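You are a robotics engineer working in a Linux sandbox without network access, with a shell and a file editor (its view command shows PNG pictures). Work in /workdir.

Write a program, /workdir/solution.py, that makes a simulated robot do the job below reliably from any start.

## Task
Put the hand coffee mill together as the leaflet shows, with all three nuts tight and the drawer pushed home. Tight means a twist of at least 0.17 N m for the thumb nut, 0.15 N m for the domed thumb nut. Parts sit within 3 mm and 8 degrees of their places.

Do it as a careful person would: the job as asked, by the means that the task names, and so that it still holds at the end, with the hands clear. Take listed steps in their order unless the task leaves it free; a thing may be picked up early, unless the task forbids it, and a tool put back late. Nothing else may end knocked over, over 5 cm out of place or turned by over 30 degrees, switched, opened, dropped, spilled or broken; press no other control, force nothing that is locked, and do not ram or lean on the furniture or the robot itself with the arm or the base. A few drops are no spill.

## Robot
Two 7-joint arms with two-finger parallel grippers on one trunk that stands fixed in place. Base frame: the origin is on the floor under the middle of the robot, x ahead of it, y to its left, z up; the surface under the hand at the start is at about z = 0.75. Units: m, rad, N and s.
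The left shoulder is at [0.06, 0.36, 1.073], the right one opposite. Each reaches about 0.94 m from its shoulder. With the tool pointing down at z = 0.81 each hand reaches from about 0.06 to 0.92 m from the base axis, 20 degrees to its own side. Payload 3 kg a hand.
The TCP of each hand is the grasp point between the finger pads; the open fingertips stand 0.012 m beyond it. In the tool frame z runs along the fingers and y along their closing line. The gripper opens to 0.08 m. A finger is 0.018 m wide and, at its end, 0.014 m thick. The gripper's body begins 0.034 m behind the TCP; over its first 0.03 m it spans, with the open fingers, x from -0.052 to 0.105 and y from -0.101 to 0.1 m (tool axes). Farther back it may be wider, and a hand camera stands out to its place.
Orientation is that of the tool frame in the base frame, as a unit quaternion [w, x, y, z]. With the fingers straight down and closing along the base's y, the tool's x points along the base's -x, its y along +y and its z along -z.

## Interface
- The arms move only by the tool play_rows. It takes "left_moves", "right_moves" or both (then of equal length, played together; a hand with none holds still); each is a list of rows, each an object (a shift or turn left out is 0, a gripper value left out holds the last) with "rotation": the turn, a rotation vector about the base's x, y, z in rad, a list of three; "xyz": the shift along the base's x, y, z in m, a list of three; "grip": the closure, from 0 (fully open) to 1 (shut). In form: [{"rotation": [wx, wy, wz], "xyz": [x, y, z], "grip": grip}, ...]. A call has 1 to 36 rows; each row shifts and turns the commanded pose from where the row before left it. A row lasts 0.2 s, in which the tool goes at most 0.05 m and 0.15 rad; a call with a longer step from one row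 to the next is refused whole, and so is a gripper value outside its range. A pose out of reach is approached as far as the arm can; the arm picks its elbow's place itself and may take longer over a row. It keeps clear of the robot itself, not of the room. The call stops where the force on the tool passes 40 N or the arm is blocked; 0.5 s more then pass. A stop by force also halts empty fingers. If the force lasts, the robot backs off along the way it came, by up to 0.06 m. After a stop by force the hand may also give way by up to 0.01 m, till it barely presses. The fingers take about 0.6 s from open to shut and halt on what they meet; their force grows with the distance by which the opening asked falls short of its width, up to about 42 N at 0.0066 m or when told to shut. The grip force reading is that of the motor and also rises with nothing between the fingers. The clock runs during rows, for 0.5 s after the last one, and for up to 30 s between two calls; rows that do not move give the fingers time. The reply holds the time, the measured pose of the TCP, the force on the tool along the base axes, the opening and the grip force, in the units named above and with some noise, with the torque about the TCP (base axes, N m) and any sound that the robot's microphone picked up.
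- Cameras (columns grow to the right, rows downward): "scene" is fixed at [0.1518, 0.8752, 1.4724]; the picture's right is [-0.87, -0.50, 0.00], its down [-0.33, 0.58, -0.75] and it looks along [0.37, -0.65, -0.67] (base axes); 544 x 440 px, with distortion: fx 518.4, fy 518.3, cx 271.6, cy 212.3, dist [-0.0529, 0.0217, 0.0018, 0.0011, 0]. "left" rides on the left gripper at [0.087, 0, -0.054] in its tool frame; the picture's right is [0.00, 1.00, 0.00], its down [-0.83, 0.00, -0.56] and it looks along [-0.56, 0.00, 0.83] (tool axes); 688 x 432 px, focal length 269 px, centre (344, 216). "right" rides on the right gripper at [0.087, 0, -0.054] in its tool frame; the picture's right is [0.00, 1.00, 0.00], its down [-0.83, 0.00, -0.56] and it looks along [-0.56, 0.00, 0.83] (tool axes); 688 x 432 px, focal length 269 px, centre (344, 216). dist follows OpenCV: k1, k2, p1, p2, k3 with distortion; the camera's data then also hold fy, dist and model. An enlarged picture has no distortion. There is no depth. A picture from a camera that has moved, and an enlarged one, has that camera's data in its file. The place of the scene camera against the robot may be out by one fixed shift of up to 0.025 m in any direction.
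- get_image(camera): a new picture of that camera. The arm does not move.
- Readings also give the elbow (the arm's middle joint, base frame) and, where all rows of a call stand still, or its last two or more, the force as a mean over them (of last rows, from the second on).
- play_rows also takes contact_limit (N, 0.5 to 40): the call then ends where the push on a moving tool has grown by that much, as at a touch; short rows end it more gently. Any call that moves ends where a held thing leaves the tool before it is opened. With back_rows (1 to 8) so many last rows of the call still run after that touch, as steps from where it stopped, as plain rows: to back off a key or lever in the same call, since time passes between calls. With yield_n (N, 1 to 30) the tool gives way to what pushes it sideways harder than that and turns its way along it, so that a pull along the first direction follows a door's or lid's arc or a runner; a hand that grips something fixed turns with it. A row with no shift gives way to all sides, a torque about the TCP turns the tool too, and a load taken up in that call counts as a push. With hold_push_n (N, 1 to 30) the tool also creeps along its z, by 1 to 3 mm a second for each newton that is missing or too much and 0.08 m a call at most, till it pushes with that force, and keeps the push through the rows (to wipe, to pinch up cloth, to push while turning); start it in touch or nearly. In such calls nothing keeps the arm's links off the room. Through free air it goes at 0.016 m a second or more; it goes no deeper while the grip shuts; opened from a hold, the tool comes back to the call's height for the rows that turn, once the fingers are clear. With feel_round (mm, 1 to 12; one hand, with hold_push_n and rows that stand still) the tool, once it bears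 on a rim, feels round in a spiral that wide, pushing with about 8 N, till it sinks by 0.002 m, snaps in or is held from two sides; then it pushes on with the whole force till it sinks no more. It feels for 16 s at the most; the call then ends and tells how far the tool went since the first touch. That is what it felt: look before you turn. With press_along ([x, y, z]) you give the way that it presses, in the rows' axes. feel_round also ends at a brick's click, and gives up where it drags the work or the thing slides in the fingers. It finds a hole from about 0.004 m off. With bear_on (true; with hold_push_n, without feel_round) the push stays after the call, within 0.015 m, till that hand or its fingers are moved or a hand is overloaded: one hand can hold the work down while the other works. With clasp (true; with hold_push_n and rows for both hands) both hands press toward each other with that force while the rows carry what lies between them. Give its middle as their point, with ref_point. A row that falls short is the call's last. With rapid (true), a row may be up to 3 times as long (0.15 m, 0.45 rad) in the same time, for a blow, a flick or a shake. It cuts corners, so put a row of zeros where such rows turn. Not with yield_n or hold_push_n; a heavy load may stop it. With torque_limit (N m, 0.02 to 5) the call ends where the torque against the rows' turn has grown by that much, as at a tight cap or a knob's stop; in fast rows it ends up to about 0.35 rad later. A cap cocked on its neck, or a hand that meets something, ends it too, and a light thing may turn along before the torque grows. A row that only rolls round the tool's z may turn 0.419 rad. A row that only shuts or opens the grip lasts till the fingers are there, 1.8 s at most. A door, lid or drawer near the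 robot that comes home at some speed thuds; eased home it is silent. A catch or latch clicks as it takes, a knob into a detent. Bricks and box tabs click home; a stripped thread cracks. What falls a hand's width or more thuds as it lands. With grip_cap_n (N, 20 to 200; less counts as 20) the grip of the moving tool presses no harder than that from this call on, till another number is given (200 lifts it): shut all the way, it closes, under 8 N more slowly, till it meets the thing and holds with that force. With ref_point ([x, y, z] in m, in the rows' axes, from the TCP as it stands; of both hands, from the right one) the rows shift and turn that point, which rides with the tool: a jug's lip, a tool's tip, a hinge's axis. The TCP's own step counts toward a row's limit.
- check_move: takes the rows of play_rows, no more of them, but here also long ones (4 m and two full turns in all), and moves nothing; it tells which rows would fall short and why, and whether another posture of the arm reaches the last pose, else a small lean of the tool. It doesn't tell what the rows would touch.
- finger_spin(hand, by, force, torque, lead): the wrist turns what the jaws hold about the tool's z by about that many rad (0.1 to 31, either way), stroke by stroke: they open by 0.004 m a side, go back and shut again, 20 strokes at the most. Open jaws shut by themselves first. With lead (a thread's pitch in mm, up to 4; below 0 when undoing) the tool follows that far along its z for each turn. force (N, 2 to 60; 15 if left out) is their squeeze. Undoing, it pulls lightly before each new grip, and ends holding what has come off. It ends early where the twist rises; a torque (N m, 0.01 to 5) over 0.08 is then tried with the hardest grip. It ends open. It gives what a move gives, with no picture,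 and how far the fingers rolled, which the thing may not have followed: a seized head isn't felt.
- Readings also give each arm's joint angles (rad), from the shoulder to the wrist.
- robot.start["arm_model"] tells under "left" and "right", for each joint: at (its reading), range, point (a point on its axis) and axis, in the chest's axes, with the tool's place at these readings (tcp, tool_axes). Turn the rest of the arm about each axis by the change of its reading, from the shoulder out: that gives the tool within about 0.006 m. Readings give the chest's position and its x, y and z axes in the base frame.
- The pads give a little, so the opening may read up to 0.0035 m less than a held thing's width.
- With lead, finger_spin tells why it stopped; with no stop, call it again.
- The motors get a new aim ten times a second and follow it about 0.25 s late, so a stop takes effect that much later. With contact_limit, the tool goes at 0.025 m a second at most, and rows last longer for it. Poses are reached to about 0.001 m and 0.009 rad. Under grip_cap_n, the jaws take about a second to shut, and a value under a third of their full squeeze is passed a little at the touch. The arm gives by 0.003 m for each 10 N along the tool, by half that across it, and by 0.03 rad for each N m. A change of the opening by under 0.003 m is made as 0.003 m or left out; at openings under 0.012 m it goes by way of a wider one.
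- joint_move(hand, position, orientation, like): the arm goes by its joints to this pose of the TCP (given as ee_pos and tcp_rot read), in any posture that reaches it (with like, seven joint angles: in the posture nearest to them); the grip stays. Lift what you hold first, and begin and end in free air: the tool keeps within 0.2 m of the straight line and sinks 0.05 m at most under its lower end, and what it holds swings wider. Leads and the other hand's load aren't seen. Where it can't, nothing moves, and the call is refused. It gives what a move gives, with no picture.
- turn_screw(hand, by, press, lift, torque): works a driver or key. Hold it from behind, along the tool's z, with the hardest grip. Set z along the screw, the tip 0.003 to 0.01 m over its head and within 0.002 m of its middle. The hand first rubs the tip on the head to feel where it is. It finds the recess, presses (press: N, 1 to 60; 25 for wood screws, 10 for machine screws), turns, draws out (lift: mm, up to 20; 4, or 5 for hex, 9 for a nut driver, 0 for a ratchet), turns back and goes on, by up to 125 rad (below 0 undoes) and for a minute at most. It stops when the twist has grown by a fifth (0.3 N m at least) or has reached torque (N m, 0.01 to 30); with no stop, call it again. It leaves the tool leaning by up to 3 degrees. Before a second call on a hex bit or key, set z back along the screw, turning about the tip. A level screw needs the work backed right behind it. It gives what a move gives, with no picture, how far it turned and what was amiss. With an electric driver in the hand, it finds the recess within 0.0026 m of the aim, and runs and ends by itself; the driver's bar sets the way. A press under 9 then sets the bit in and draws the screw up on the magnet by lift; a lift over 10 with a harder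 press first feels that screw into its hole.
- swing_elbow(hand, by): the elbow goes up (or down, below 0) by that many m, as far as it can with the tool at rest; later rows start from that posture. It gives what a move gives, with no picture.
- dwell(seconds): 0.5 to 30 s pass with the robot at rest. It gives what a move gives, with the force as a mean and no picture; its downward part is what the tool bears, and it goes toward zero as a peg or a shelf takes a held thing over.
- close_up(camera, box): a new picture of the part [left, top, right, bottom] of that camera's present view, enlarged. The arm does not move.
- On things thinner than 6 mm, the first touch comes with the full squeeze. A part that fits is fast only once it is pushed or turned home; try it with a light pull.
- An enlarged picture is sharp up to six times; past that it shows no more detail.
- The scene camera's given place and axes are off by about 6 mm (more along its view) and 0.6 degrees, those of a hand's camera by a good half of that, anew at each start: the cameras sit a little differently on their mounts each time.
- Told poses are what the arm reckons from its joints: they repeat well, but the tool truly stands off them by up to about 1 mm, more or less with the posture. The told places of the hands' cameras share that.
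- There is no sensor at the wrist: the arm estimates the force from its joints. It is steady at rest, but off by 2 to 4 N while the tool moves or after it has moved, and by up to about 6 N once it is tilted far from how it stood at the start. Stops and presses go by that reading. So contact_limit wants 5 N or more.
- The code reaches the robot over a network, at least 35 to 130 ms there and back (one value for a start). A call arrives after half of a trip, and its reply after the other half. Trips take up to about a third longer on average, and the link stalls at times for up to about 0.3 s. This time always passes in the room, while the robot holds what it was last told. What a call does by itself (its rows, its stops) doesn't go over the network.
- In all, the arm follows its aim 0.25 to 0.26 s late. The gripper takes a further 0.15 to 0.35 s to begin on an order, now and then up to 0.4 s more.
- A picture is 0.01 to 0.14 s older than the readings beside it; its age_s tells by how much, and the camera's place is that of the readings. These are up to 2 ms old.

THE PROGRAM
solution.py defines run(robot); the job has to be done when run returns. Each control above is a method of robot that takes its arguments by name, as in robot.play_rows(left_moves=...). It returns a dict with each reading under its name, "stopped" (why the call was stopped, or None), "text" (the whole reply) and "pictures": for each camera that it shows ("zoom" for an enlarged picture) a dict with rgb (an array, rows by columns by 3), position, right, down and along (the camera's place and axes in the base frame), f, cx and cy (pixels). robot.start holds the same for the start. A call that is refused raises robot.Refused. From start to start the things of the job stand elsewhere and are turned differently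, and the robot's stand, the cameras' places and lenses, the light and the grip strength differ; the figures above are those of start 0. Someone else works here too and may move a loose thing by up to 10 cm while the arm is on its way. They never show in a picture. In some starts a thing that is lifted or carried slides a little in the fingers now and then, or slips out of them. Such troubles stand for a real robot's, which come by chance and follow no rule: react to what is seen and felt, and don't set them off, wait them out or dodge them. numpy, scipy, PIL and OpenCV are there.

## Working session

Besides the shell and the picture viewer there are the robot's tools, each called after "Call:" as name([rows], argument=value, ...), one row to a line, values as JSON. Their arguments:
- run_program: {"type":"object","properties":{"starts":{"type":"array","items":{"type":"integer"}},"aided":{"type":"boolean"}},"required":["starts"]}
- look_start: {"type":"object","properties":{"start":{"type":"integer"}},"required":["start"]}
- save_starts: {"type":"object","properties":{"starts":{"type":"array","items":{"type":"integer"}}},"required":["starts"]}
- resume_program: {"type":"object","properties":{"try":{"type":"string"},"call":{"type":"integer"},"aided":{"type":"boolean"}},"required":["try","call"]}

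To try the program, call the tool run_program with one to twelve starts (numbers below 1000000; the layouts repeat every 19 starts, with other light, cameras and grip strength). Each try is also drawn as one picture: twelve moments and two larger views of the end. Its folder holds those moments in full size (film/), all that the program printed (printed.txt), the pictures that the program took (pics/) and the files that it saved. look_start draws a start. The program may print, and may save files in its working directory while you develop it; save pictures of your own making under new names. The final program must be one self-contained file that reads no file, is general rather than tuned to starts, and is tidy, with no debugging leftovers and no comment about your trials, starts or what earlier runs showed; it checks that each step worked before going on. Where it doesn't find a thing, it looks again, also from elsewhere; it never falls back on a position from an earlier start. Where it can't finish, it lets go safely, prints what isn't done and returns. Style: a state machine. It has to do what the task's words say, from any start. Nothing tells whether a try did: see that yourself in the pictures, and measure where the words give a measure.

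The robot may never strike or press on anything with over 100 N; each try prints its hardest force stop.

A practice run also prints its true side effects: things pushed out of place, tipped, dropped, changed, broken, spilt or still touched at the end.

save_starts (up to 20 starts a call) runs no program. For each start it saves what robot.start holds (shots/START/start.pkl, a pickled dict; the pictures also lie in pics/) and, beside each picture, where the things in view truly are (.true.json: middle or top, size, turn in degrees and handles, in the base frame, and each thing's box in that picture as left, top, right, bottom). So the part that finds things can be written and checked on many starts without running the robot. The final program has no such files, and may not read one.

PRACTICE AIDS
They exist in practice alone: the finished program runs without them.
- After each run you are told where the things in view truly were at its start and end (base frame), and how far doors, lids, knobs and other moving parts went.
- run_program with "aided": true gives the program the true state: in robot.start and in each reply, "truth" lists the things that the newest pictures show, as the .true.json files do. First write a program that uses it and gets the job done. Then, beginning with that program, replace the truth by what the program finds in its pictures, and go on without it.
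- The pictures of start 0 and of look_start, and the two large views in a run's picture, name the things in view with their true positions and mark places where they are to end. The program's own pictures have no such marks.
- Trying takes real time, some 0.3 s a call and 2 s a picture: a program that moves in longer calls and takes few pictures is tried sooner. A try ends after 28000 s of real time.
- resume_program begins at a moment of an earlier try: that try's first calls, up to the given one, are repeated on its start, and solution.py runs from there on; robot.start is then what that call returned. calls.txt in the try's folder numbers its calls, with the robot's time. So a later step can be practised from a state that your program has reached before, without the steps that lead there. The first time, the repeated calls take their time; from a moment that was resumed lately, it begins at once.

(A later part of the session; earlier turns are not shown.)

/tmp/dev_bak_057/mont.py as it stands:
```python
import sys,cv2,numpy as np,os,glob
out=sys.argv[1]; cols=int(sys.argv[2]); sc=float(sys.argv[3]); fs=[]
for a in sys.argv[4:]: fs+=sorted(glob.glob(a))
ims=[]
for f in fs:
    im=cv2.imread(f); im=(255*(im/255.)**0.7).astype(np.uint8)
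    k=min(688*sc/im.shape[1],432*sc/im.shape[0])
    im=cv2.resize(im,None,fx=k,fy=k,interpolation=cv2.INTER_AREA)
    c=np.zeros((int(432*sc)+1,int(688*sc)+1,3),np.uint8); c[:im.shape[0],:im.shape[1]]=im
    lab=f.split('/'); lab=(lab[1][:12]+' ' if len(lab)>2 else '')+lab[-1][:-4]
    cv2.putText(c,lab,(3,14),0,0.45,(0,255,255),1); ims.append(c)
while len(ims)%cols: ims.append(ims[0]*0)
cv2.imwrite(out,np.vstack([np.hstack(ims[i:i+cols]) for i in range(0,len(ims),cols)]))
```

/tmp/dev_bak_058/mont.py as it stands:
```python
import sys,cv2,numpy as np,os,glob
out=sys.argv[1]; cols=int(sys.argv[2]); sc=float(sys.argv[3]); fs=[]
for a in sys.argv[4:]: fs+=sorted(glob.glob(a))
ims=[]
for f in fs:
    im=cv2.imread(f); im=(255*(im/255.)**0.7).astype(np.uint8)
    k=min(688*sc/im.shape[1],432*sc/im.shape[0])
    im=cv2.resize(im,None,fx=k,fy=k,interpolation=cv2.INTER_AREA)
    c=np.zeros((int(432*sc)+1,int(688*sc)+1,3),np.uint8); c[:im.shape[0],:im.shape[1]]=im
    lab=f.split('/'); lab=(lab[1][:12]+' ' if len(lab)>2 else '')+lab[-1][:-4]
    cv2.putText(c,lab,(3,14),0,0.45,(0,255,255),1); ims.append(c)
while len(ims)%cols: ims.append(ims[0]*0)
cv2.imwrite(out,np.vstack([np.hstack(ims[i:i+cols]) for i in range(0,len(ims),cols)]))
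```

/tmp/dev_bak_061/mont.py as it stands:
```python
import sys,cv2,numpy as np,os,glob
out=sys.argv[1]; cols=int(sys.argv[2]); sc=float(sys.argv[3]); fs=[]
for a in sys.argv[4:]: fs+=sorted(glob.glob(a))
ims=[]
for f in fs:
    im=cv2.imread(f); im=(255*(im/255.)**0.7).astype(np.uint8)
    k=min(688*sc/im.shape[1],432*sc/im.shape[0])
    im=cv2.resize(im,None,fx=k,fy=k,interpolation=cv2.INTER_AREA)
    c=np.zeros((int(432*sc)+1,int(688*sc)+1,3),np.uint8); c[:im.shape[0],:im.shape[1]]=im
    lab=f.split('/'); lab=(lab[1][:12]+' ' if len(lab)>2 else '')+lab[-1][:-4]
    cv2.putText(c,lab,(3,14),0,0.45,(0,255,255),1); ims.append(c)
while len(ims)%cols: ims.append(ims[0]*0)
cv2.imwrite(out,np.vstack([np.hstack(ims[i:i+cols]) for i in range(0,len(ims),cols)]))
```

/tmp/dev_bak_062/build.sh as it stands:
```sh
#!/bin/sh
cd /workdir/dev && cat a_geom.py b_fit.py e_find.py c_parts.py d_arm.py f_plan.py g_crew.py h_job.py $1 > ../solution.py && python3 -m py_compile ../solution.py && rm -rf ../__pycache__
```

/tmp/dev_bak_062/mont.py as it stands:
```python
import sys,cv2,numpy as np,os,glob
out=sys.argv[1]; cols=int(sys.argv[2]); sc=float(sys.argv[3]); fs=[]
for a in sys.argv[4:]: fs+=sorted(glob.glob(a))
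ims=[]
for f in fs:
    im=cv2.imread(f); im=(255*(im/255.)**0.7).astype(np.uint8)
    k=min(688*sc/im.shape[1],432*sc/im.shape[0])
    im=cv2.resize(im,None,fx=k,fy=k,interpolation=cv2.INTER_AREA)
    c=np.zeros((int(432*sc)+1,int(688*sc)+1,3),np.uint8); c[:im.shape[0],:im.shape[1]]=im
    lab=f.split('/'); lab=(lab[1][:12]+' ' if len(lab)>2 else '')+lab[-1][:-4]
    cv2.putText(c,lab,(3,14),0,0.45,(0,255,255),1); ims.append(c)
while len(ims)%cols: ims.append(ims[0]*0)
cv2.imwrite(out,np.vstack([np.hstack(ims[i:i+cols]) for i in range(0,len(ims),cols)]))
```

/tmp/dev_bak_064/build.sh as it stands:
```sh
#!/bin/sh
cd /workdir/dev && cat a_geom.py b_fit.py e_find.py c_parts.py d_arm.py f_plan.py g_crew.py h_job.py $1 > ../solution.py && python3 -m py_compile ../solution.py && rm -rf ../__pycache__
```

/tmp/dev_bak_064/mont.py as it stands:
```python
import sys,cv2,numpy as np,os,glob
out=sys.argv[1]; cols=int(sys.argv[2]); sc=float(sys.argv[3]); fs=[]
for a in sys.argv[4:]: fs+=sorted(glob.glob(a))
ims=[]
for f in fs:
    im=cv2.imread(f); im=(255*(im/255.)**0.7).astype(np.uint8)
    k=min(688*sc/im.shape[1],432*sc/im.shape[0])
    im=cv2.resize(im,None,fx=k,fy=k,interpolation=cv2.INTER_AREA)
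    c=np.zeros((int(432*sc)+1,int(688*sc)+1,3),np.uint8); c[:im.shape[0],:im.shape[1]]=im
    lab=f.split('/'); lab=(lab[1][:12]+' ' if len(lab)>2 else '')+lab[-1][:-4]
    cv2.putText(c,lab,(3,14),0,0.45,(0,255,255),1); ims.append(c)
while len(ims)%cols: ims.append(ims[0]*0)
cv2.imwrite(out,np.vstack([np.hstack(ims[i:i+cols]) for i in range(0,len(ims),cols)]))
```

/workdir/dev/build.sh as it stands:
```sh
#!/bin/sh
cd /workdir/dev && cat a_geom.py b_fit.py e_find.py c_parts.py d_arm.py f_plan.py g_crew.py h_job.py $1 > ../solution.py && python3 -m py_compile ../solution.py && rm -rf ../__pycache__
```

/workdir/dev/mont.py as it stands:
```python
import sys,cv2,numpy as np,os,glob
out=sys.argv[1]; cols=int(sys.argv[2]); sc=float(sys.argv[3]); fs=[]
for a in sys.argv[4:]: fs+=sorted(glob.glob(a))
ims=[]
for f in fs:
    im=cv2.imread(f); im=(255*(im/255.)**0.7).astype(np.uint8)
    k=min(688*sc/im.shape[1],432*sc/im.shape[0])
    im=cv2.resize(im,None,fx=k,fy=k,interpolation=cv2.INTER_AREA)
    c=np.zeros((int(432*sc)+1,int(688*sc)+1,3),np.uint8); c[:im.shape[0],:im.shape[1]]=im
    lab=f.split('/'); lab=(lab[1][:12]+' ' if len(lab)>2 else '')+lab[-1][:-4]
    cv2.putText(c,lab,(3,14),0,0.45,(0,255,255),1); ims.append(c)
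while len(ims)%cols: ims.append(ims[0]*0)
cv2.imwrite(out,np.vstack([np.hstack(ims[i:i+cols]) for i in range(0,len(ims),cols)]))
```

Call:
run_program(starts=[216,217,218,219,220,221,222,223,224,225,226,227])

```text
start 216: the program ran to its end; ended at 1121 s after 655 calls; force stops 0; side effects: none; picture: runs/064_start216/film.png
truly, at the start (base frame, m): mill case middle [0.664, 0.305, 0.802], turned -91.0 degrees; burr spindle middle [0.491, 0.161, 0.808], turned 61.0 degrees; ring burr middle [0.405, 0.332, 0.765], turned 172.0 degrees; hopper middle [0.556, 0.62, 0.777], turned -159.0 degrees; thrust collar middle [0.493, 0.504, 0.754], turned 127.0 degrees; crank middle [0.602, 0.159, 0.769], turned 14.0 degrees; grounds drawer middle [0.536, 0.014, 0.771], turned -82.0 degrees; thumb nut middle [0.698, 0.181, 0.759], turned -101.0 degrees; thumb nut middle [0.533, 0.359, 0.759], turned 137.0 degrees; domed thumb nut middle [0.662, 0.425, 0.76], turned 1.0 degrees; vanilla syrup middle [0.578, -0.115, 0.816], turned -84.0 degrees; mint syrup middle [0.508, -0.19, 0.816], turned -87.0 degrees; cherry syrup middle [0.668, -0.195, 0.816], turned -98.0 degrees; mill leaflet middle [0.867, 0.344, 0.883], turned -88.0 degrees
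truly, at the end (base frame, m): mill case middle [0.636, 0.305, 0.802], turned -46.0 degrees; burr spindle middle [0.636, 0.304, 0.862], turned 46.0 degrees; ring burr middle [0.636, 0.304, 0.832], turned 133.0 degrees; hopper middle [0.636, 0.304, 0.864], turned 179.0 degrees; thrust collar middle [0.636, 0.304, 0.895], turned 111.0 degrees; crank middle [0.667, 0.272, 0.918], turned -46.0 degrees; grounds drawer middle [0.622, 0.291, 0.783], turned -46.0 degrees; thumb nut middle [0.554, 0.307, 0.85], turned 125.0 degrees; thumb nut middle [0.718, 0.303, 0.85], turned 36.0 degrees; domed thumb nut middle [0.636, 0.303, 0.919], turned -163.0 degrees; syrup stand middle [0.563, -0.38, 0.767], turned -90.0 degrees
The mill is put together.

start 217: the program ran to its end; ended at 1148 s after 649 calls; force stops 0; side effects: none; picture: runs/064_start217/film.png
truly, at the start (base frame, m): mill case middle [0.653, 0.28, 0.802], turned -175.0 degrees; burr spindle middle [0.664, 0.585, 0.808], turned 23.0 degrees; ring burr middle [0.4, 0.496, 0.765], turned -156.0 degrees; hopper middle [0.552, 0.527, 0.777], turned 106.0 degrees; thrust collar middle [0.392, 0.213, 0.754], turned -82.0 degrees; crank middle [0.74, 0.078, 0.769], turned -101.0 degrees; grounds drawer middle [0.571, 0.037, 0.771], turned -49.0 degrees; thumb nut middle [0.473, 0.291, 0.759], turned -128.0 degrees; thumb nut middle [0.868, 0.042, 0.759], turned 15.0 degrees; domed thumb nut middle [0.528, 0.368, 0.76], turned -127.0 degrees; vanilla syrup middle [0.578, -0.115, 0.816], turned -84.0 degrees; mint syrup middle [0.508, -0.19, 0.816], turned -87.0 degrees; cherry syrup middle [0.668, -0.195, 0.816], turned -98.0 degrees; mill leaflet middle [0.85, 0.38, 0.883], turned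 -91.0 degrees
truly, at the end (base frame, m): mill case middle [0.622, 0.282, 0.802], turned -159.0 degrees; burr spindle middle [0.62, 0.281, 0.862], turned -166.0 degrees; ring burr middle [0.621, 0.282, 0.832], turned -158.0 degrees; hopper middle [0.62, 0.281, 0.864], turned 66.0 degrees; thrust collar middle [0.62, 0.281, 0.895], turned -134.0 degrees; crank middle [0.578, 0.266, 0.917], turned -160.0 degrees; grounds drawer middle [0.615, 0.3, 0.783], turned -159.0 degrees; thumb nut middle [0.588, 0.207, 0.85], turned -149.0 degrees; thumb nut middle [0.655, 0.356, 0.85], turned -163.0 degrees; domed thumb nut middle [0.619, 0.281, 0.919], turned -8.0 degrees; syrup stand middle [0.563, -0.38, 0.767], turned -90.0 degrees
The mill is put together.

start 218: the program ran to its end; ended at 1129 s after 645 calls; force stops 0; side effects: none; picture: runs/064_start218/film.png
truly, at the start (base frame, m): mill case middle [0.723, 0.198, 0.802], turned 180.0 degrees; burr spindle middle [0.481, 0.362, 0.808], turned -2.0 degrees; ring burr middle [0.582, 0.101, 0.765], turned -14.0 degrees; hopper middle [0.736, 0.598, 0.777], turned -10.0 degrees; thrust collar middle [0.685, 0.444, 0.754], turned 11.0 degrees; crank middle [0.741, -0.005, 0.769], turned 42.0 degrees; grounds drawer middle [0.456, -0.057, 0.771], turned -168.0 degrees; thumb nut middle [0.531, 0.238, 0.759], turned 32.0 degrees; thumb nut middle [0.6, -0.035, 0.759], turned -155.0 degrees; domed thumb nut middle [0.72, 0.08, 0.76], turned 45.0 degrees; vanilla syrup middle [0.628, -0.165, 0.816], turned -84.0 degrees; mint syrup middle [0.558, -0.24, 0.816], turned -87.0 degrees; cherry syrup middle [0.718, -0.245, 0.816], turned -98.0 degrees
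truly, at the end (base frame, m): mill case middle [0.693, 0.202, 0.802], turned -153.0 degrees; burr spindle middle [0.694, 0.202, 0.862], turned 110.0 degrees; ring burr middle [0.693, 0.202, 0.832], turned 27.0 degrees; hopper middle [0.694, 0.202, 0.864], turned 72.0 degrees; thrust collar middle [0.694, 0.202, 0.895], turned -97.0 degrees; crank middle [0.655, 0.183, 0.919], turned -154.0 degrees; grounds drawer middle [0.684, 0.219, 0.783], turned -153.0 degrees; thumb nut middle [0.668, 0.124, 0.85], turned -92.0 degrees; thumb nut middle [0.719, 0.28, 0.85], turned 153.0 degrees; domed thumb nut middle [0.694, 0.202, 0.919], turned -26.0 degrees
crank: the part slipped out of the fingers
The mill is put together.

start 219: the program ran to its end; ended at 996 s after 607 calls; force stops 0; side effects: none; picture: runs/064_start219/film.png
truly, at the start (base frame, m): mill case middle [0.477, 0.32, 0.802], turned 66.0 degrees; burr spindle middle [0.635, 0.338, 0.808], turned 35.0 degrees; ring burr middle [0.578, 0.495, 0.765], turned 65.0 degrees; hopper middle [0.567, 0.638, 0.777], turned 164.0 degrees; thrust collar middle [0.697, 0.328, 0.754], turned 158.0 degrees; crank middle [0.634, 0.175, 0.769], turned -64.0 degrees; grounds drawer middle [0.532, 0.03, 0.771], turned -81.0 degrees; thumb nut middle [0.406, 0.469, 0.759], turned 98.0 degrees; thumb nut middle [0.418, 0.158, 0.759], turned -83.0 degrees; domed thumb nut middle [0.696, 0.057, 0.76], turned 70.0 degrees; vanilla syrup middle [0.578, -0.115, 0.816], turned -84.0 degrees; mint syrup middle [0.508, -0.19, 0.816], turned -87.0 degrees; cherry syrup middle [0.668, -0.195, 0.816], turned -98.0 degrees
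truly, at the end (base frame, m): mill case middle [0.48, 0.314, 0.802], turned 22.0 degrees; burr spindle middle [0.48, 0.315, 0.862], turned 105.0 degrees; ring burr middle [0.481, 0.314, 0.832], turned 23.0 degrees; hopper middle [0.48, 0.315, 0.864], turned -113.0 degrees; thrust collar middle [0.48, 0.315, 0.895], turned 120.0 degrees; crank middle [0.522, 0.331, 0.918], turned 21.0 degrees; grounds drawer middle [0.487, 0.296, 0.783], turned 22.0 degrees; thumb nut middle [0.447, 0.239, 0.85], turned 87.0 degrees; thumb nut middle [0.513, 0.39, 0.85], turned -34.0 degrees; domed thumb nut middle [0.481, 0.315, 0.919], turned 136.0 degrees; syrup stand middle [0.563, -0.38, 0.767], turned -90.0 degrees
The mill is put together.

start 220: the program ran to its end; ended at 1087 s after 639 calls; force stops 0; side effects: none; picture: runs/064_start220/film.png
truly, at the start (base frame, m): mill case middle [0.501, 0.2, 0.802], turned -36.0 degrees; burr spindle middle [0.661, 0.186, 0.808], turned -13.0 degrees; ring burr middle [0.548, 0.358, 0.765], turned 151.0 degrees; hopper middle [0.647, 0.518, 0.777], turned 4.0 degrees; thrust collar middle [0.444, 0.381, 0.754], turned -127.0 degrees; crank middle [0.788, 0.001, 0.769], turned -2.0 degrees; grounds drawer middle [0.584, -0.015, 0.771], turned -28.0 degrees; thumb nut middle [0.711, 0.08, 0.759], turned -140.0 degrees; thumb nut middle [0.722, 0.281, 0.759], turned -88.0 degrees; domed thumb nut middle [0.65, 0.269, 0.76], turned 163.0 degrees; vanilla syrup middle [0.628, -0.165, 0.816], turned -84.0 degrees; mint syrup middle [0.558, -0.24, 0.816], turned -87.0 degrees
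truly, at the end (base frame, m): mill case middle [0.501, 0.203, 0.802], turned -36.0 degrees; burr spindle middle [0.502, 0.203, 0.862], turned -42.0 degrees; ring burr middle [0.501, 0.202, 0.832], turned 144.0 degrees; hopper middle [0.502, 0.203, 0.864], turned 9.0 degrees; thrust collar middle [0.502, 0.203, 0.895], turned -159.0 degrees; crank middle [0.538, 0.177, 0.918], turned -35.0 degrees; grounds drawer middle [0.49, 0.187, 0.783], turned -36.0 degrees; thumb nut middle [0.42, 0.19, 0.85], turned -166.0 degrees; thumb nut middle [0.582, 0.216, 0.85], turned -112.0 degrees; domed thumb nut middle [0.503, 0.202, 0.919], turned 36.0 degrees
The mill is put together.

start 221: the program ran to its end; ended at 1162 s after 658 calls; force stops 0; side effects: none; picture: runs/064_start221/film.png
truly, at the start (base frame, m): mill case middle [0.674, 0.264, 0.802], turned -91.0 degrees; burr spindle middle [0.66, 0.425, 0.808], turned -68.0 degrees; ring burr middle [0.517, 0.307, 0.765], turned 50.0 degrees; hopper middle [0.47, 0.475, 0.777], turned -114.0 degrees; thrust collar middle [0.595, 0.62, 0.754], turned 26.0 degrees; crank middle [0.562, 0.144, 0.769], turned -174.0 degrees; grounds drawer middle [0.575, -0.048, 0.771], turned -110.0 degrees; thumb nut middle [0.618, 0.052, 0.759], turned -152.0 degrees; thumb nut middle [0.378, 0.188, 0.759], turned -50.0 degrees; domed thumb nut middle [0.693, 0.153, 0.76], turned 162.0 degrees; vanilla syrup middle [0.628, -0.165, 0.816], turned -84.0 degrees; mint syrup middle [0.558, -0.24, 0.816], turned -87.0 degrees; cherry syrup middle [0.718, -0.245, 0.816], turned -98.0 degrees
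truly, at the end (base frame, m): mill case middle [0.641, 0.298, 0.802], turned -14.0 degrees; burr spindle middle [0.641, 0.298, 0.862], turned 158.0 degrees; ring burr middle [0.641, 0.298, 0.832], turned -14.0 degrees; hopper middle [0.641, 0.299, 0.864], turned -149.0 degrees; thrust collar middle [0.641, 0.299, 0.895], turned 14.0 degrees; crank middle [0.684, 0.287, 0.918], turned -15.0 degrees; grounds drawer middle [0.635, 0.279, 0.783], turned -14.0 degrees; thumb nut middle [0.57, 0.256, 0.85], turned -168.0 degrees; thumb nut middle [0.711, 0.339, 0.85], turned -62.0 degrees; domed thumb nut middle [0.642, 0.298, 0.919], turned -163.0 degrees
ring burr: the part slipped out of the fingers
The mill is put together.

start 222: the program ran to its end; ended at 1105 s after 631 calls; force stops 0; side effects: none; picture: runs/064_start222/film.png
truly, at the start (base frame, m): mill case middle [0.662, 0.209, 0.802], turned -88.0 degrees; burr spindle middle [0.677, 0.533, 0.808], turned 12.0 degrees; ring burr middle [0.489, 0.223, 0.765], turned 159.0 degrees; hopper middle [0.594, 0.471, 0.777], turned 91.0 degrees; thrust collar middle [0.538, 0.296, 0.754], turned 52.0 degrees; crank middle [0.731, 0.031, 0.769], turned 79.0 degrees; grounds drawer middle [0.518, 0.02, 0.771], turned -78.0 degrees; thumb nut middle [0.544, 0.112, 0.759], turned 34.0 degrees; thumb nut middle [0.541, 0.349, 0.759], turned -90.0 degrees; domed thumb nut middle [0.822, -0.082, 0.76], turned 71.0 degrees; vanilla syrup middle [0.628, -0.165, 0.816], turned -84.0 degrees; mint syrup middle [0.558, -0.24, 0.816], turned -87.0 degrees; cherry syrup middle [0.718, -0.245, 0.816], turned -98.0 degrees; mill leaflet middle [0.917, 0.26, 0.883], turned -90.0 degrees
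truly, at the end (base frame, m): mill case middle [0.666, 0.208, 0.802], turned -59.0 degrees; burr spindle middle [0.667, 0.206, 0.863], turned -64.0 degrees; ring burr middle [0.666, 0.207, 0.832], turned -59.0 degrees; hopper middle [0.667, 0.206, 0.864], turned 166.0 degrees; thrust collar middle [0.667, 0.206, 0.895], turned -7.0 degrees; crank middle [0.691, 0.168, 0.917], turned -58.0 degrees; grounds drawer middle [0.65, 0.198, 0.783], turned -59.0 degrees; thumb nut middle [0.746, 0.188, 0.85], turned -32.0 degrees; thumb nut middle [0.587, 0.227, 0.85], turned -106.0 degrees; domed thumb nut middle [0.667, 0.205, 0.919], turned -51.0 degrees
The mill is put together.

start 223: the program ran to its end; ended at 1260 s after 699 calls; force stops 0; side effects: none; picture: runs/064_start223/film.png
truly, at the start (base frame, m): mill case middle [0.663, 0.36, 0.802], turned -90.0 degrees; burr spindle middle [0.51, 0.443, 0.808], turned -137.0 degrees; ring burr middle [0.593, 0.218, 0.765], turned 131.0 degrees; hopper middle [0.62, 0.716, 0.777], turned 170.0 degrees; thrust collar middle [0.762, 0.514, 0.754], turned 95.0 degrees; crank middle [0.709, 0.212, 0.769], turned 165.0 degrees; grounds drawer middle [0.519, 0.042, 0.771], turned -180.0 degrees; thumb nut middle [0.496, 0.174, 0.759], turned 66.0 degrees; thumb nut middle [0.53, 0.371, 0.759], turned 117.0 degrees; domed thumb nut middle [0.424, 0.216, 0.76], turned 179.0 degrees; vanilla syrup middle [0.628, -0.065, 0.816], turned -84.0 degrees; mint syrup middle [0.558, -0.14, 0.816], turned -87.0 degrees; cherry syrup middle [0.718, -0.145, 0.816], turned -98.0 degrees
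truly, at the end (base frame, m): mill case middle [0.661, 0.329, 0.802], turned -130.0 degrees; burr spindle middle [0.661, 0.328, 0.862], turned -136.0 degrees; ring burr middle [0.662, 0.329, 0.832], turned 51.0 degrees; hopper middle [0.661, 0.328, 0.864], turned 95.0 degrees; thrust collar middle [0.661, 0.328, 0.895], turned -39.0 degrees; crank middle [0.633, 0.294, 0.918], turned -129.0 degrees; grounds drawer middle [0.646, 0.341, 0.783], turned -131.0 degrees; thumb nut middle [0.668, 0.247, 0.85], turned 42.0 degrees; thumb nut middle [0.655, 0.41, 0.85], turned 3.0 degrees; domed thumb nut middle [0.661, 0.327, 0.919], turned 72.0 degrees
ring burr: the ring burr does not sit in its place
crank: the part slipped out of the fingers
crank: the part slipped out of the fingers
The mill is put together.

start 224: the program ran to its end; ended at 1118 s after 667 calls; force stops 0; side effects: none; picture: runs/064_start224/film.png
truly, at the start (base frame, m): mill case middle [0.5, 0.075, 0.802], turned 10.0 degrees; burr spindle middle [0.612, 0.435, 0.808], turned -81.0 degrees; ring burr middle [0.539, 0.229, 0.765], turned 129.0 degrees; hopper middle [0.62, 0.652, 0.777], turned 57.0 degrees; thrust collar middle [0.706, 0.502, 0.754], turned -3.0 degrees; crank middle [0.73, 0.273, 0.769], turned -178.0 degrees; grounds drawer middle [0.779, 0.018, 0.771], turned -156.0 degrees; thumb nut middle [0.543, 0.474, 0.759], turned -63.0 degrees; thumb nut middle [0.714, 0.325, 0.759], turned -61.0 degrees; domed thumb nut middle [0.547, 0.372, 0.76], turned -132.0 degrees; mint syrup middle [0.608, -0.19, 0.816], turned -87.0 degrees; vanilla syrup middle [0.678, -0.115, 0.816], turned -84.0 degrees; cherry syrup middle [0.768, -0.195, 0.816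], turned -98.0 degrees
truly, at the end (base frame, m): mill case middle [0.502, 0.071, 0.802], turned -34.0 degrees; burr spindle middle [0.503, 0.071, 0.862], turned -129.0 degrees; ring burr middle [0.502, 0.071, 0.832], turned -33.0 degrees; hopper middle [0.503, 0.071, 0.864], turned 11.0 degrees; thrust collar middle [0.503, 0.071, 0.895], turned -40.0 degrees; crank middle [0.541, 0.047, 0.918], turned -33.0 degrees; grounds drawer middle [0.491, 0.055, 0.783], turned -34.0 degrees; thumb nut middle [0.421, 0.055, 0.85], turned -135.0 degrees; thumb nut middle [0.582, 0.087, 0.85], turned -87.0 degrees; domed thumb nut middle [0.504, 0.071, 0.919], turned 22.0 degrees
The mill is put together.

start 225: the program ran to its end; ended at 1960 s after 943 calls; force stops 0; side effects: none; picture: runs/064_start225/film.png
truly, at the start (base frame, m): mill case middle [0.653, 0.303, 0.802], turned 76.0 degrees; burr spindle middle [0.355, 0.458, 0.808], turned -89.0 degrees; ring burr middle [0.497, 0.45, 0.765], turned 160.0 degrees; hopper middle [0.698, 0.569, 0.777], turned 93.0 degrees; thrust collar middle [0.567, 0.679, 0.754], turned -122.0 degrees; crank middle [0.475, 0.343, 0.769], turned 109.0 degrees; grounds drawer middle [0.453, 0.094, 0.771], turned 115.0 degrees; thumb nut middle [0.466, 0.243, 0.759], turned 15.0 degrees; thumb nut middle [0.364, 0.329, 0.759], turned -167.0 degrees; domed thumb nut middle [0.573, 0.138, 0.76], turned 171.0 degrees; vanilla syrup middle [0.578, -0.115, 0.816], turned -84.0 degrees; mint syrup middle [0.508, -0.19, 0.816], turned -87.0 degrees; cherry syrup middle [0.668, -0.195, 0.816], turned -98.0 degrees
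truly, at the end (base frame, m): mill case middle [0.611, 0.349, 0.802], turned 5.0 degrees; burr spindle middle [0.612, 0.349, 0.862], turned 177.0 degrees; ring burr middle [0.611, 0.348, 0.832], turned 5.0 degrees; hopper middle [0.612, 0.349, 0.864], turned 49.0 degrees; thrust collar middle [0.612, 0.349, 0.895], turned -116.0 degrees; crank middle [0.657, 0.352, 0.918], turned 4.0 degrees; grounds drawer middle [0.418, 0.164, 0.771], turned -1.0 degrees; thumb nut middle [0.664, 0.411, 0.85], turned 24.0 degrees; thumb nut middle [0.558, 0.286, 0.85], turned 84.0 degrees; domed thumb nut middle [0.613, 0.349, 0.919], turned 13.0 degrees; syrup stand middle [0.563, -0.38, 0.767], turned -90.0 degrees
domed nut: the part slipped out of the fingers
drawer: the case is not where it was seen
drawer: the drawer does not go home
drawer: no hand could take it as it lay
drawer: no hand could take it as it lay
drawer: no hand could take it as it lay
drawer: no hand could take it as it lay
drawer: no hand could take it as it lay
drawer: no hand could take it as it lay
drawer: no hand could take it as it lay
drawer: no hand could take it as it lay
drawer: no hand could take it as it lay
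drawer: no hand could take it as it lay
drawer: no hand could take it as it lay
drawer: no hand could take it as it lay
Not done: drawer.

start 226: the program ran to its end; ended at 1095 s after 674 calls; force stops 0; side effects: none; picture: runs/064_start226/film.png
truly, at the start (base frame, m): mill case middle [0.66, 0.402, 0.802], turned -85.0 degrees; burr spindle middle [0.681, 0.264, 0.808], turned -80.0 degrees; ring burr middle [0.409, 0.385, 0.765], turned -57.0 degrees; hopper middle [0.689, 0.669, 0.777], turned 157.0 degrees; thrust collar middle [0.542, 0.475, 0.754], turned 123.0 degrees; crank middle [0.723, 0.067, 0.769], turned -159.0 degrees; grounds drawer middle [0.554, 0.137, 0.771], turned -19.0 degrees; thumb nut middle [0.47, 0.31, 0.759], turned -105.0 degrees; thumb nut middle [0.318, 0.248, 0.759], turned -133.0 degrees; domed thumb nut middle [0.734, 0.141, 0.76], turned -67.0 degrees; vanilla syrup middle [0.578, -0.065, 0.816], turned -84.0 degrees; mint syrup middle [0.508, -0.14, 0.816], turned -87.0 degrees; cherry syrup middle [0.668, -0.145, 0.816], turned -98.0 degrees
truly, at the end (base frame, m): mill case middle [0.635, 0.372, 0.802], turned -37.0 degrees; burr spindle middle [0.636, 0.372, 0.862], turned -132.0 degrees; ring burr middle [0.635, 0.371, 0.832], turned 143.0 degrees; hopper middle [0.635, 0.372, 0.864], turned -173.0 degrees; thrust collar middle [0.635, 0.372, 0.895], turned 88.0 degrees; crank middle [0.672, 0.346, 0.918], turned -36.0 degrees; grounds drawer middle [0.623, 0.357, 0.783], turned -37.0 degrees; thumb nut middle [0.716, 0.383, 0.85], turned -112.0 degrees; thumb nut middle [0.553, 0.361, 0.85], turned 127.0 degrees; domed thumb nut middle [0.636, 0.372, 0.919], turned 85.0 degrees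; dip pump middle [0.683, -0.505, 0.832], turned -90.0 degrees
drawer: the case is not to be seen
drawer: the part slipped out of the fingers
The mill is put together.

start 227: the program ran to its end; ended at 1174 s after 671 calls; force stops 0; side effects: none; picture: runs/064_start227/film.png
truly, at the start (base frame, m): mill case middle [0.696, 0.193, 0.802], turned 180.0 degrees; burr spindle middle [0.483, 0.374, 0.808], turned 124.0 degrees; ring burr middle [0.56, 0.357, 0.765], turned 0.0 degrees; hopper middle [0.726, 0.531, 0.777], turned -68.0 degrees; thrust collar middle [0.572, 0.179, 0.754], turned -160.0 degrees; crank middle [0.82, -0.044, 0.769], turned -61.0 degrees; grounds drawer middle [0.615, -0.019, 0.771], turned -48.0 degrees; thumb nut middle [0.448, 0.266, 0.759], turned 10.0 degrees; thumb nut middle [0.441, 0.162, 0.759], turned 161.0 degrees; domed thumb nut middle [0.714, 0.393, 0.76], turned 23.0 degrees; vanilla syrup middle [0.678, -0.165, 0.816], turned -84.0 degrees; mint syrup middle [0.608, -0.24, 0.816], turned -87.0 degrees; cherry syrup middle [0.768, -0.245, 0.816], turned -98.0 degrees
truly, at the end (base frame, m): mill case middle [0.69, 0.189, 0.802], turned -162.0 degrees; burr spindle middle [0.691, 0.189, 0.862], turned -78.0 degrees; ring burr middle [0.69, 0.189, 0.832], turned 19.0 degrees; hopper middle [0.691, 0.189, 0.864], turned -116.0 degrees; thrust collar middle [0.69, 0.188, 0.895], turned 40.0 degrees; crank middle [0.649, 0.175, 0.918], turned -162.0 degrees; grounds drawer middle [0.685, 0.207, 0.783], turned -162.0 degrees; thumb nut middle [0.653, 0.115, 0.85], turned -51.0 degrees; thumb nut middle [0.727, 0.262, 0.85], turned 129.0 degrees; domed thumb nut middle [0.691, 0.188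, 0.919], turned -137.0 degrees
The mill is put together.
```

View /workdir/runs/064_start225/film.png

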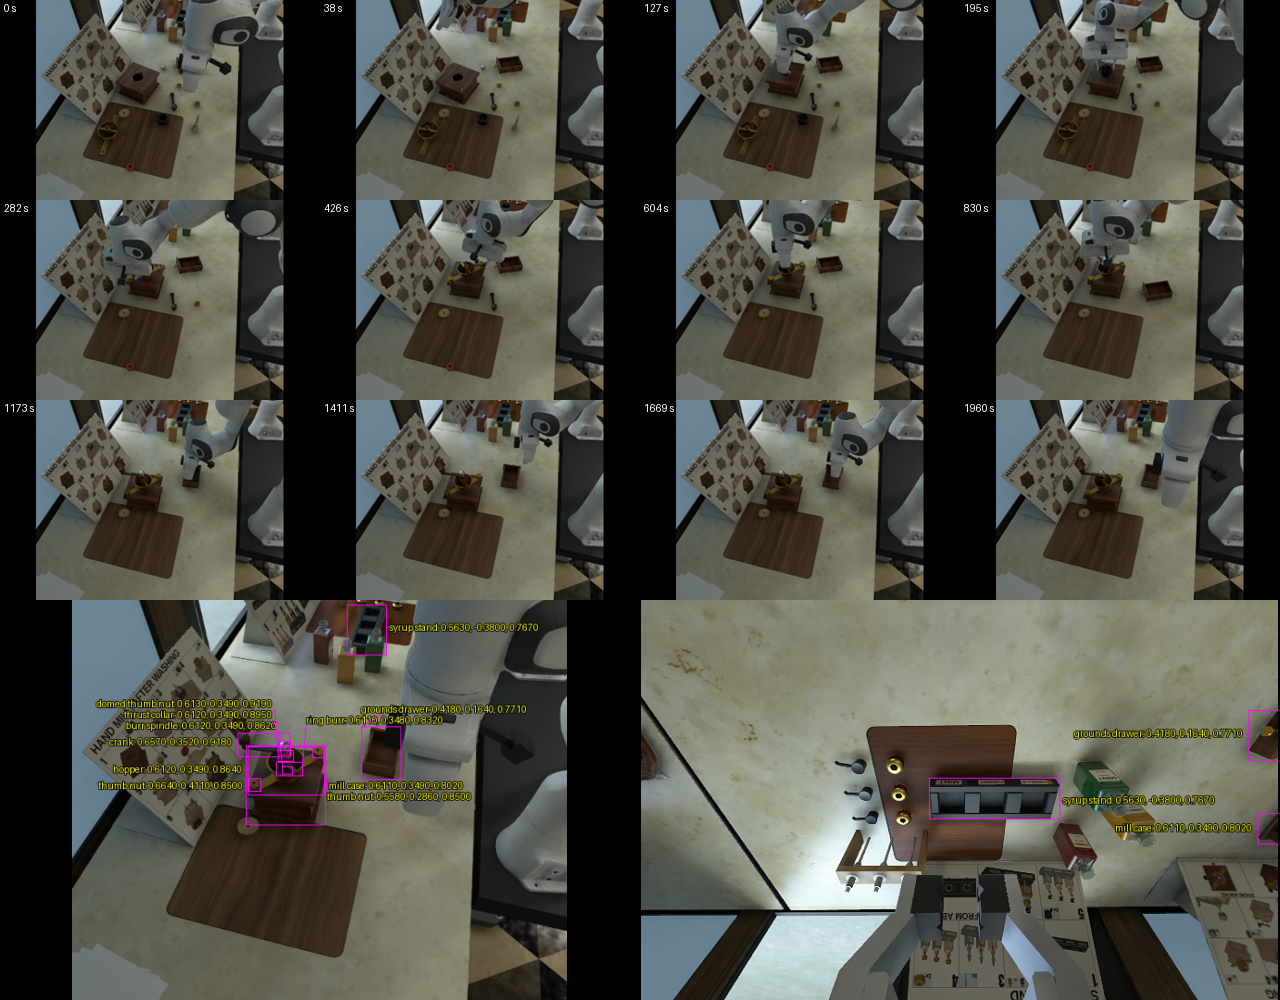

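```bash
cd /workdir && ls runs/064_start225 runs/064_start225/film; ls runs/064_start225/pics | wc -l; awk '$2>1000' runs/064_start225/calls.txt | awk '{printf "%s:%s:%s ", $1,$2,substr($4,1,5)}' | fold -w 200; cat dev/t7.py
```

```text
runs/064_start225:
calls.txt
film
film.png
pics
printed.txt
solution.py

runs/064_start225/film:
00_0s.png
01_38s.png
02_127s.png
03_195s.png
04_282s.png
05_426s.png
06_604s.png
07_830s.png
08_1173s.png
09_1411s.png
10_1669s.png
11_1960s.png
632
617:1000.3:play_ 618:1001.1:play_ 619:1001.9:play_ 620:1002.6:play_ 621:1003.4:play_ 622:1004.3:play_ 623:1005.1:play_ 624:1006.0:play_ 625:1007.0:play_ 626:1009.8:play_ 627:1011.8:play_ 628:1012.7:pl
ay_ 629:1014.1:play_ 630:1014.2:close 631:1020.1:play_ 632:1021.4:swing 633:1024.6:play_ 634:1024.6:get_i 635:1028.2:play_ 636:1028.2:get_i 637:1031.2:play_ 638:1031.3:get_i 639:1036.9:play_ 640:1037.
0:get_i 641:1040.5:play_ 642:1040.6:get_i 643:1043.6:play_ 644:1043.6:get_i 645:1054.8:play_ 646:1055.6:play_ 647:1055.6:close 648:1059.2:play_ 649:1059.3:close 650:1062.3:play_ 651:1062.4:close 652:1
065.4:play_ 653:1065.4:close 654:1071.9:play_ 655:1073.5:swing 656:1073.5:close 657:1073.6:close 658:1073.8:get_i 659:1079.5:play_ 660:1079.6:close 661:1082.2:play_ 662:1082.2:close 663:1089.6:play_ 6
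64:1089.7:close 665:1092.9:play_ 666:1093.0:close 667:1113.0:play_ 668:1119.2:play_ 669:1119.2:close 670:1120.3:play_ 671:1121.7:play_ 672:1122.5:play_ 673:1123.2:play_ 674:1124.0:play_ 675:1125.1:pla
y_ 676:1125.9:play_ 677:1126.8:play_ 678:1126.9:close 679:1130.2:play_ 680:1130.2:close 681:1131.0:play_ 682:1131.8:play_ 683:1132.6:play_ 684:1133.5:play_ 685:1135.0:play_ 686:1136.3:play_ 687:1136.3
:close 688:1165.8:play_ 689:1170.4:play_ 690:1172.9:play_ 691:1175.7:play_ 692:1177.8:play_ 693:1179.7:play_ 694:1179.7:close 695:1182.9:play_ 696:1183.0:close 697:1191.1:play_ 698:1191.2:close 699:11
94.2:play_ 700:1194.3:close 701:1225.5:play_ 702:1227.9:play_ 703:1230.6:play_ 704:1232.0:play_ 705:1236.4:play_ 706:1236.5:get_i 707:1238.0:play_ 708:1238.1:get_i 709:1239.7:play_ 710:1239.7:get_i 71
1:1242.9:play_ 712:1243.0:get_i 713:1244.6:play_ 714:1244.6:get_i 715:1246.6:play_ 716:1246.6:get_i 717:1249.8:play_ 718:1249.9:get_i 719:1251.4:play_ 720:1251.5:get_i 721:1253.0:play_ 722:1253.1:get_
i 723:1258.9:play_ 724:1259.0:get_i 725:1261.2:play_ 726:1261.3:get_i 727:1263.1:play_ 728:1263.1:get_i 729:1265.5:play_ 730:1265.6:get_i 731:1267.2:play_ 732:1267.2:get_i 733:1269.0:play_ 734:1269.0:
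get_i 735:1271.2:play_ 736:1271.3:get_i 737:1272.9:play_ 738:1272.9:get_i 739:1274.7:play_ 740:1274.8:get_i 741:1288.9:play_ 742:1289.7:play_ 743:1289.7:close 744:1293.3:play_ 745:1293.4:close 746:129
6.6:play_ 747:1296.7:close 748:1299.7:play_ 749:1299.7:close 750:1335.7:play_ 751:1338.2:play_ 752:1341.0:play_ 753:1342.3:play_ 754:1345.4:play_ 755:1347.9:joint 756:1350.1:play_ 757:1350.2:close 758
:1353.2:play_ 759:1353.2:close 760:1361.2:play_ 761:1361.2:close 762:1364.2:play_ 763:1364.3:close 764:1391.7:play_ 765:1394.1:play_ 766:1396.8:play_ 767:1398.2:play_ 768:1400.5:play_ 769:1400.6:close
 770:1403.6:play_ 771:1403.6:close 772:1410.7:play_ 773:1410.8:close 774:1413.8:play_ 775:1413.8:close 776:1444.1:play_ 777:1446.5:play_ 778:1449.0:play_ 779:1450.4:play_ 780:1452.2:play_ 781:1452.3:c
lose 782:1456.1:play_ 783:1456.1:close 784:1463.4:play_ 785:1463.5:close 786:1466.5:play_ 787:1466.5:close 788:1496.1:play_ 789:1498.7:play_ 790:1501.5:play_ 791:1502.8:play_ 792:1507.4:play_ 793:1507
.4:get_i 794:1509.0:play_ 795:1509.0:get_i 796:1511.4:play_ 797:1511.4:get_i 798:1515.6:play_ 799:1515.6:get_i 800:1517.0:play_ 801:1517.1:get_i 802:1519.4:play_ 803:1519.5:get_i 804:1522.9:play_ 805:
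1522.9:get_i 806:1524.3:play_ 807:1524.3:get_i 808:1525.9:play_ 809:1526.0:get_i 810:1531.6:play_ 811:1531.7:get_i 812:1533.1:play_ 813:1533.1:get_i 814:1534.7:play_ 815:1534.8:get_i 816:1537.1:play_ 
817:1537.2:get_i 818:1538.7:play_ 819:1538.8:get_i 820:1540.4:play_ 821:1540.4:get_i 822:1542.8:play_ 823:1542.8:get_i 824:1544.2:play_ 825:1544.3:get_i 826:1545.9:play_ 827:1545.9:get_i 828:1560.6:pl
ay_ 829:1561.3:play_ 830:1561.4:close 831:1565.0:play_ 832:1565.1:close 833:1567.0:play_ 834:1571.1:joint 835:1572.9:play_ 836:1572.9:close 837:1576.3:play_ 838:1576.4:close 839:1612.3:play_ 840:1614.
8:play_ 841:1617.6:play_ 842:1619.7:play_ 843:1621.5:play_ 844:1621.6:close 845:1624.6:play_ 846:1624.7:close 847:1632.9:play_ 848:1632.9:close 849:1636.2:play_ 850:1636.2:close 851:1668.7:play_ 852:1
671.4:play_ 853:1673.9:play_ 854:1675.3:play_ 855:1677.1:play_ 856:1677.2:close 857:1680.4:play_ 858:1680.4:close 859:1687.9:play_ 860:1687.9:close 861:1691.1:play_ 862:1691.2:close 863:1722.4:play_ 8
64:1724.8:play_ 865:1727.3:play_ 866:1728.8:play_ 867:1730.6:play_ 868:1730.7:close 869:1733.7:play_ 870:1733.8:close 871:1741.6:play_ 872:1741.7:close 873:1744.8:play_ 874:1744.8:close 875:1776.9:pla
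y_ 876:1779.3:play_ 877:1782.0:play_ 878:1783.4:play_ 879:1787.6:play_ 880:1787.7:get_i 881:1789.2:play_ 882:1789.3:get_i 883:1790.9:play_ 884:1790.9:get_i 885:1794.1:play_ 886:1794.2:get_i 887:1795.8
:play_ 888:1795.8:get_i 889:1797.4:play_ 890:1797.5:get_i 891:1800.9:play_ 892:1800.9:get_i 893:1802.3:play_ 894:1802.4:get_i 895:1804.3:play_ 896:1804.4:get_i 897:1810.0:play_ 898:1810.1:get_i 899:18
11.7:play_ 900:1811.7:get_i 901:1814.0:play_ 902:1814.1:get_i 903:1816.5:play_ 904:1816.6:get_i 905:1818.3:play_ 906:1818.3:get_i 907:1820.1:play_ 908:1820.2:get_i 909:1822.5:play_ 910:1822.5:get_i 91
1:1824.9:play_ 912:1824.9:get_i 913:1826.5:play_ 914:1826.6:get_i 915:1841.6:play_ 916:1842.3:play_ 917:1842.4:close 918:1846.0:play_ 919:1846.0:close 920:1847.9:play_ 921:1852.0:joint 922:1853.7:play
_ 923:1853.8:close 924:1857.0:play_ 925:1857.1:close 926:1892.8:play_ 927:1895.2:play_ 928:1898.0:play_ 929:1899.3:play_ 930:1901.1:play_ 931:1901.2:close 932:1905.1:play_ 933:1905.2:close 934:1913.6:
play_ 935:1913.6:close 936:1916.8:play_ 937:1916.9:close 938:1948.0:play_ 939:1950.5:play_ 940:1953.1:play_ 941:1954.5:play_ 942:1958.7:play_ 943:1959.8:swing exec(open('/workdir/dev/off.py').read())
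class R:
    def __init__(s,d): s.start=pickle.load(open(d+'/start.pk','rb'))
def load(d,n):
    r=R(d); c=Crew(r); b=c.bench; s=pickle.load(open(f'{d}/st{n:03d}.pk','rb')); b.fixed=s['fixed']
    for p,v in zip(b.parts,s['parts']): p.frame,p.known,p.mounted,p.done,p.spoilt=v
    for a,v in zip(b.arms,s['arms']): a.mount,a.calibrated,a.reading=v
    return c,b
if __name__=='__main__':
    c,b=load('runs/018_start39',18); a=b.left
    print(a.limits.round(2), a.joints, fmt(a.tool), fmt(b.right.tool))
    for place,h,l in STATIONS:
        for st in (0*X,.07*X,.07*Y):
            t=stance((0,0,0),h,l); t=shifted(t,place-(t@CAMERA)[:3,3]+st)
            w=carry(t,-.207*Z); j=a.solve(t)
            print(place,st,'%.3f'%np.linalg.norm(w-a.pivots[0]),None if j is None else j.round(2))
```

```bash
cd /workdir && python3 - <<'E'
import glob
d='runs/064_start225'
L=[l.split() for l in open(d+'/calls.txt')]
C=[(int(l[0]),l[1]) for l in L if l[-1] in('close_up','get_image')]
P=sorted(glob.glob(d+'/pics/*.png'),key=lambda f:int(f.split('/')[-1].split('_')[0]))[3:]
print(len(C),len(P))
sel=[(c,p) for c,p in zip(C,P) if 595<=c[0]<=700]
for c,p in sel: print(c,p.split('/')[-1],end=' | ')
open('/tmp/sel.txt','w').write(' '.join(p for c,p in sel if c[0] not in (634,636,638,640,642,644,647,649,651,653)))
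E
echo; python3 dev/mont.py /tmp/m.png 4 0.55 $(cat /tmp/sel.txt); sed -n 590,632p runs/064_start225/calls.txt | tr '\n' ';'
```

```text
313 313
(595, '975.7') 639_zoom.png | (597, '977.7') 641_right.png | (598, '977.8') 642_zoom.png | (601, '983.4') 645_zoom.png | (610, '991.0') 655_zoom.png | (612, '996.5') 657_zoom.png | (630, '1014.2') 675_zoom.png | (634, '1024.6') 679_left.png | (636, '1028.2') 681_left.png | (638, '1031.3') 683_left.png | (640, '1037.0') 685_left.png | (642, '1040.6') 688_left.png | (644, '1043.6') 690_left.png | (647, '1055.6') 693_zoom.png | (649, '1059.3') 695_zoom.png | (651, '1062.4') 697_zoom.png | (653, '1065.4') 699_zoom.png | (656, '1073.5') 702_zoom.png | (657, '1073.6') 703_zoom.png | (658, '1073.8') 704_left.png | (660, '1079.6') 706_zoom.png | (662, '1082.2') 708_zoom.png | (664, '1089.7') 710_zoom.png | (666, '1093.0') 712_zoom.png | (669, '1119.2') 716_zoom.png | (678, '1126.9') 725_zoom.png | (680, '1130.2') 727_zoom.png | (687, '1136.3') 734_zoom.png | (694, '1179.7') 742_zoom.png | (696, '1183.0') 744_zoom.png | (698, '1191.2') 746_zoom.png | (700, '1194.3') 748_zoom.png | 
590 971.5 s play_rows;591 972.9 s swing_elbow;592 972.9 s close_up;593 974.3 s play_rows;594 975.7 s swing_elbow;595 975.7 s close_up;596 977.6 s play_rows;597 977.7 s get_image;598 977.8 s close_up;599 981.9 s play_rows;600 983.4 s swing_elbow;601 983.4 s close_up;602 984.4 s play_rows;603 985.8 s play_rows;604 986.5 s play_rows;605 987.3 s play_rows;606 988.1 s play_rows;607 989.2 s play_rows;608 990.0 s play_rows;609 990.9 s play_rows;610 991.0 s close_up;611 996.5 s play_rows;612 996.5 s close_up;613 997.3 s play_rows;614 998.1 s play_rows;615 998.8 s play_rows;616 999.6 s play_rows;617 1000.3 s play_rows;618 1001.1 s play_rows;619 1001.9 s play_rows;620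 1002.6 s play_rows;621 1003.4 s play_rows;622 1004.3 s play_rows;623 1005.1 s play_rows;624 1006.0 s play_rows;625 1007.0 s play_rows;626 1009.8 s play_rows;627 1011.8 s play_rows;628 1012.7 s play_rows;629 1014.1 s play_rows;630 1014.2 s close_up;631 1020.1 s play_rows;632 1021.4 s swing_elbow;
```

View /tmp/m.png

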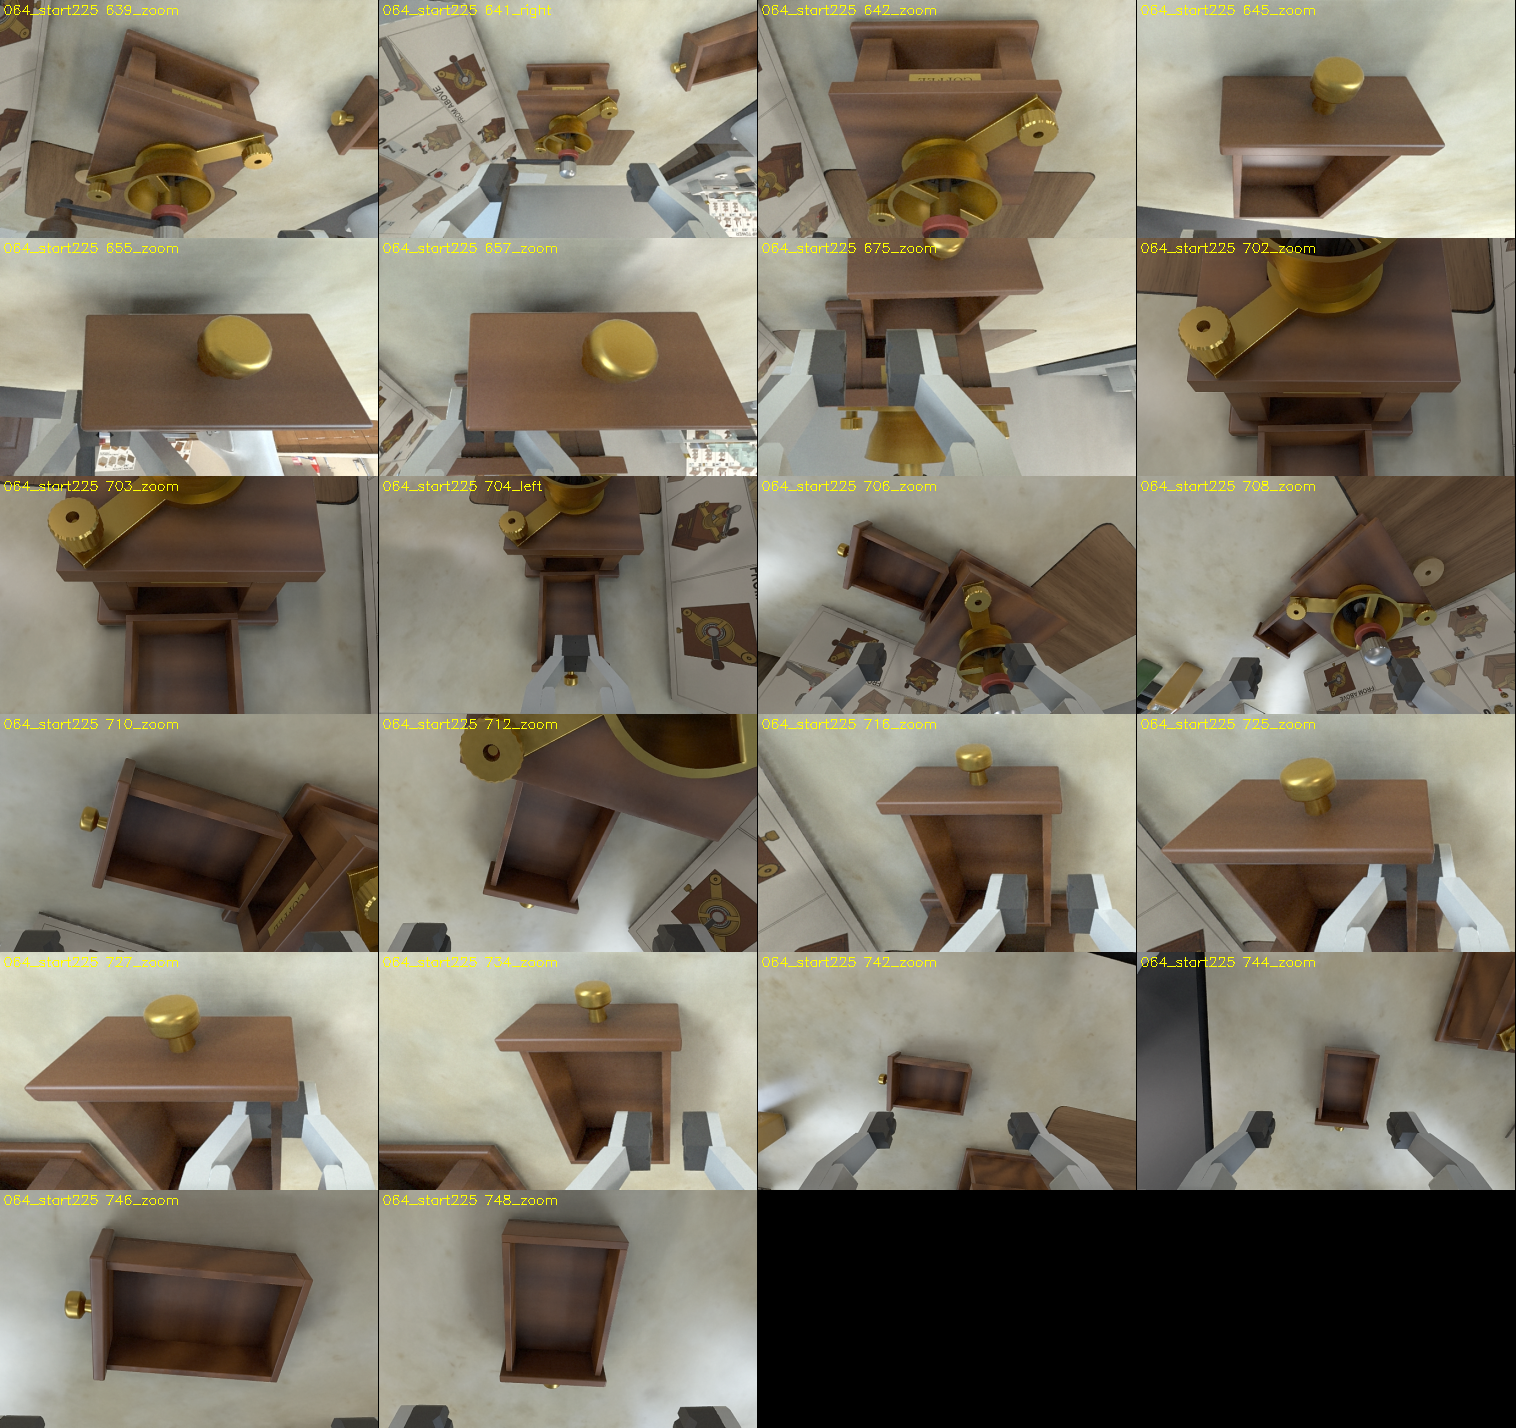

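```bash
cd /workdir && sh dev/build.sh z_debug.py
```

```text
(no output)
```

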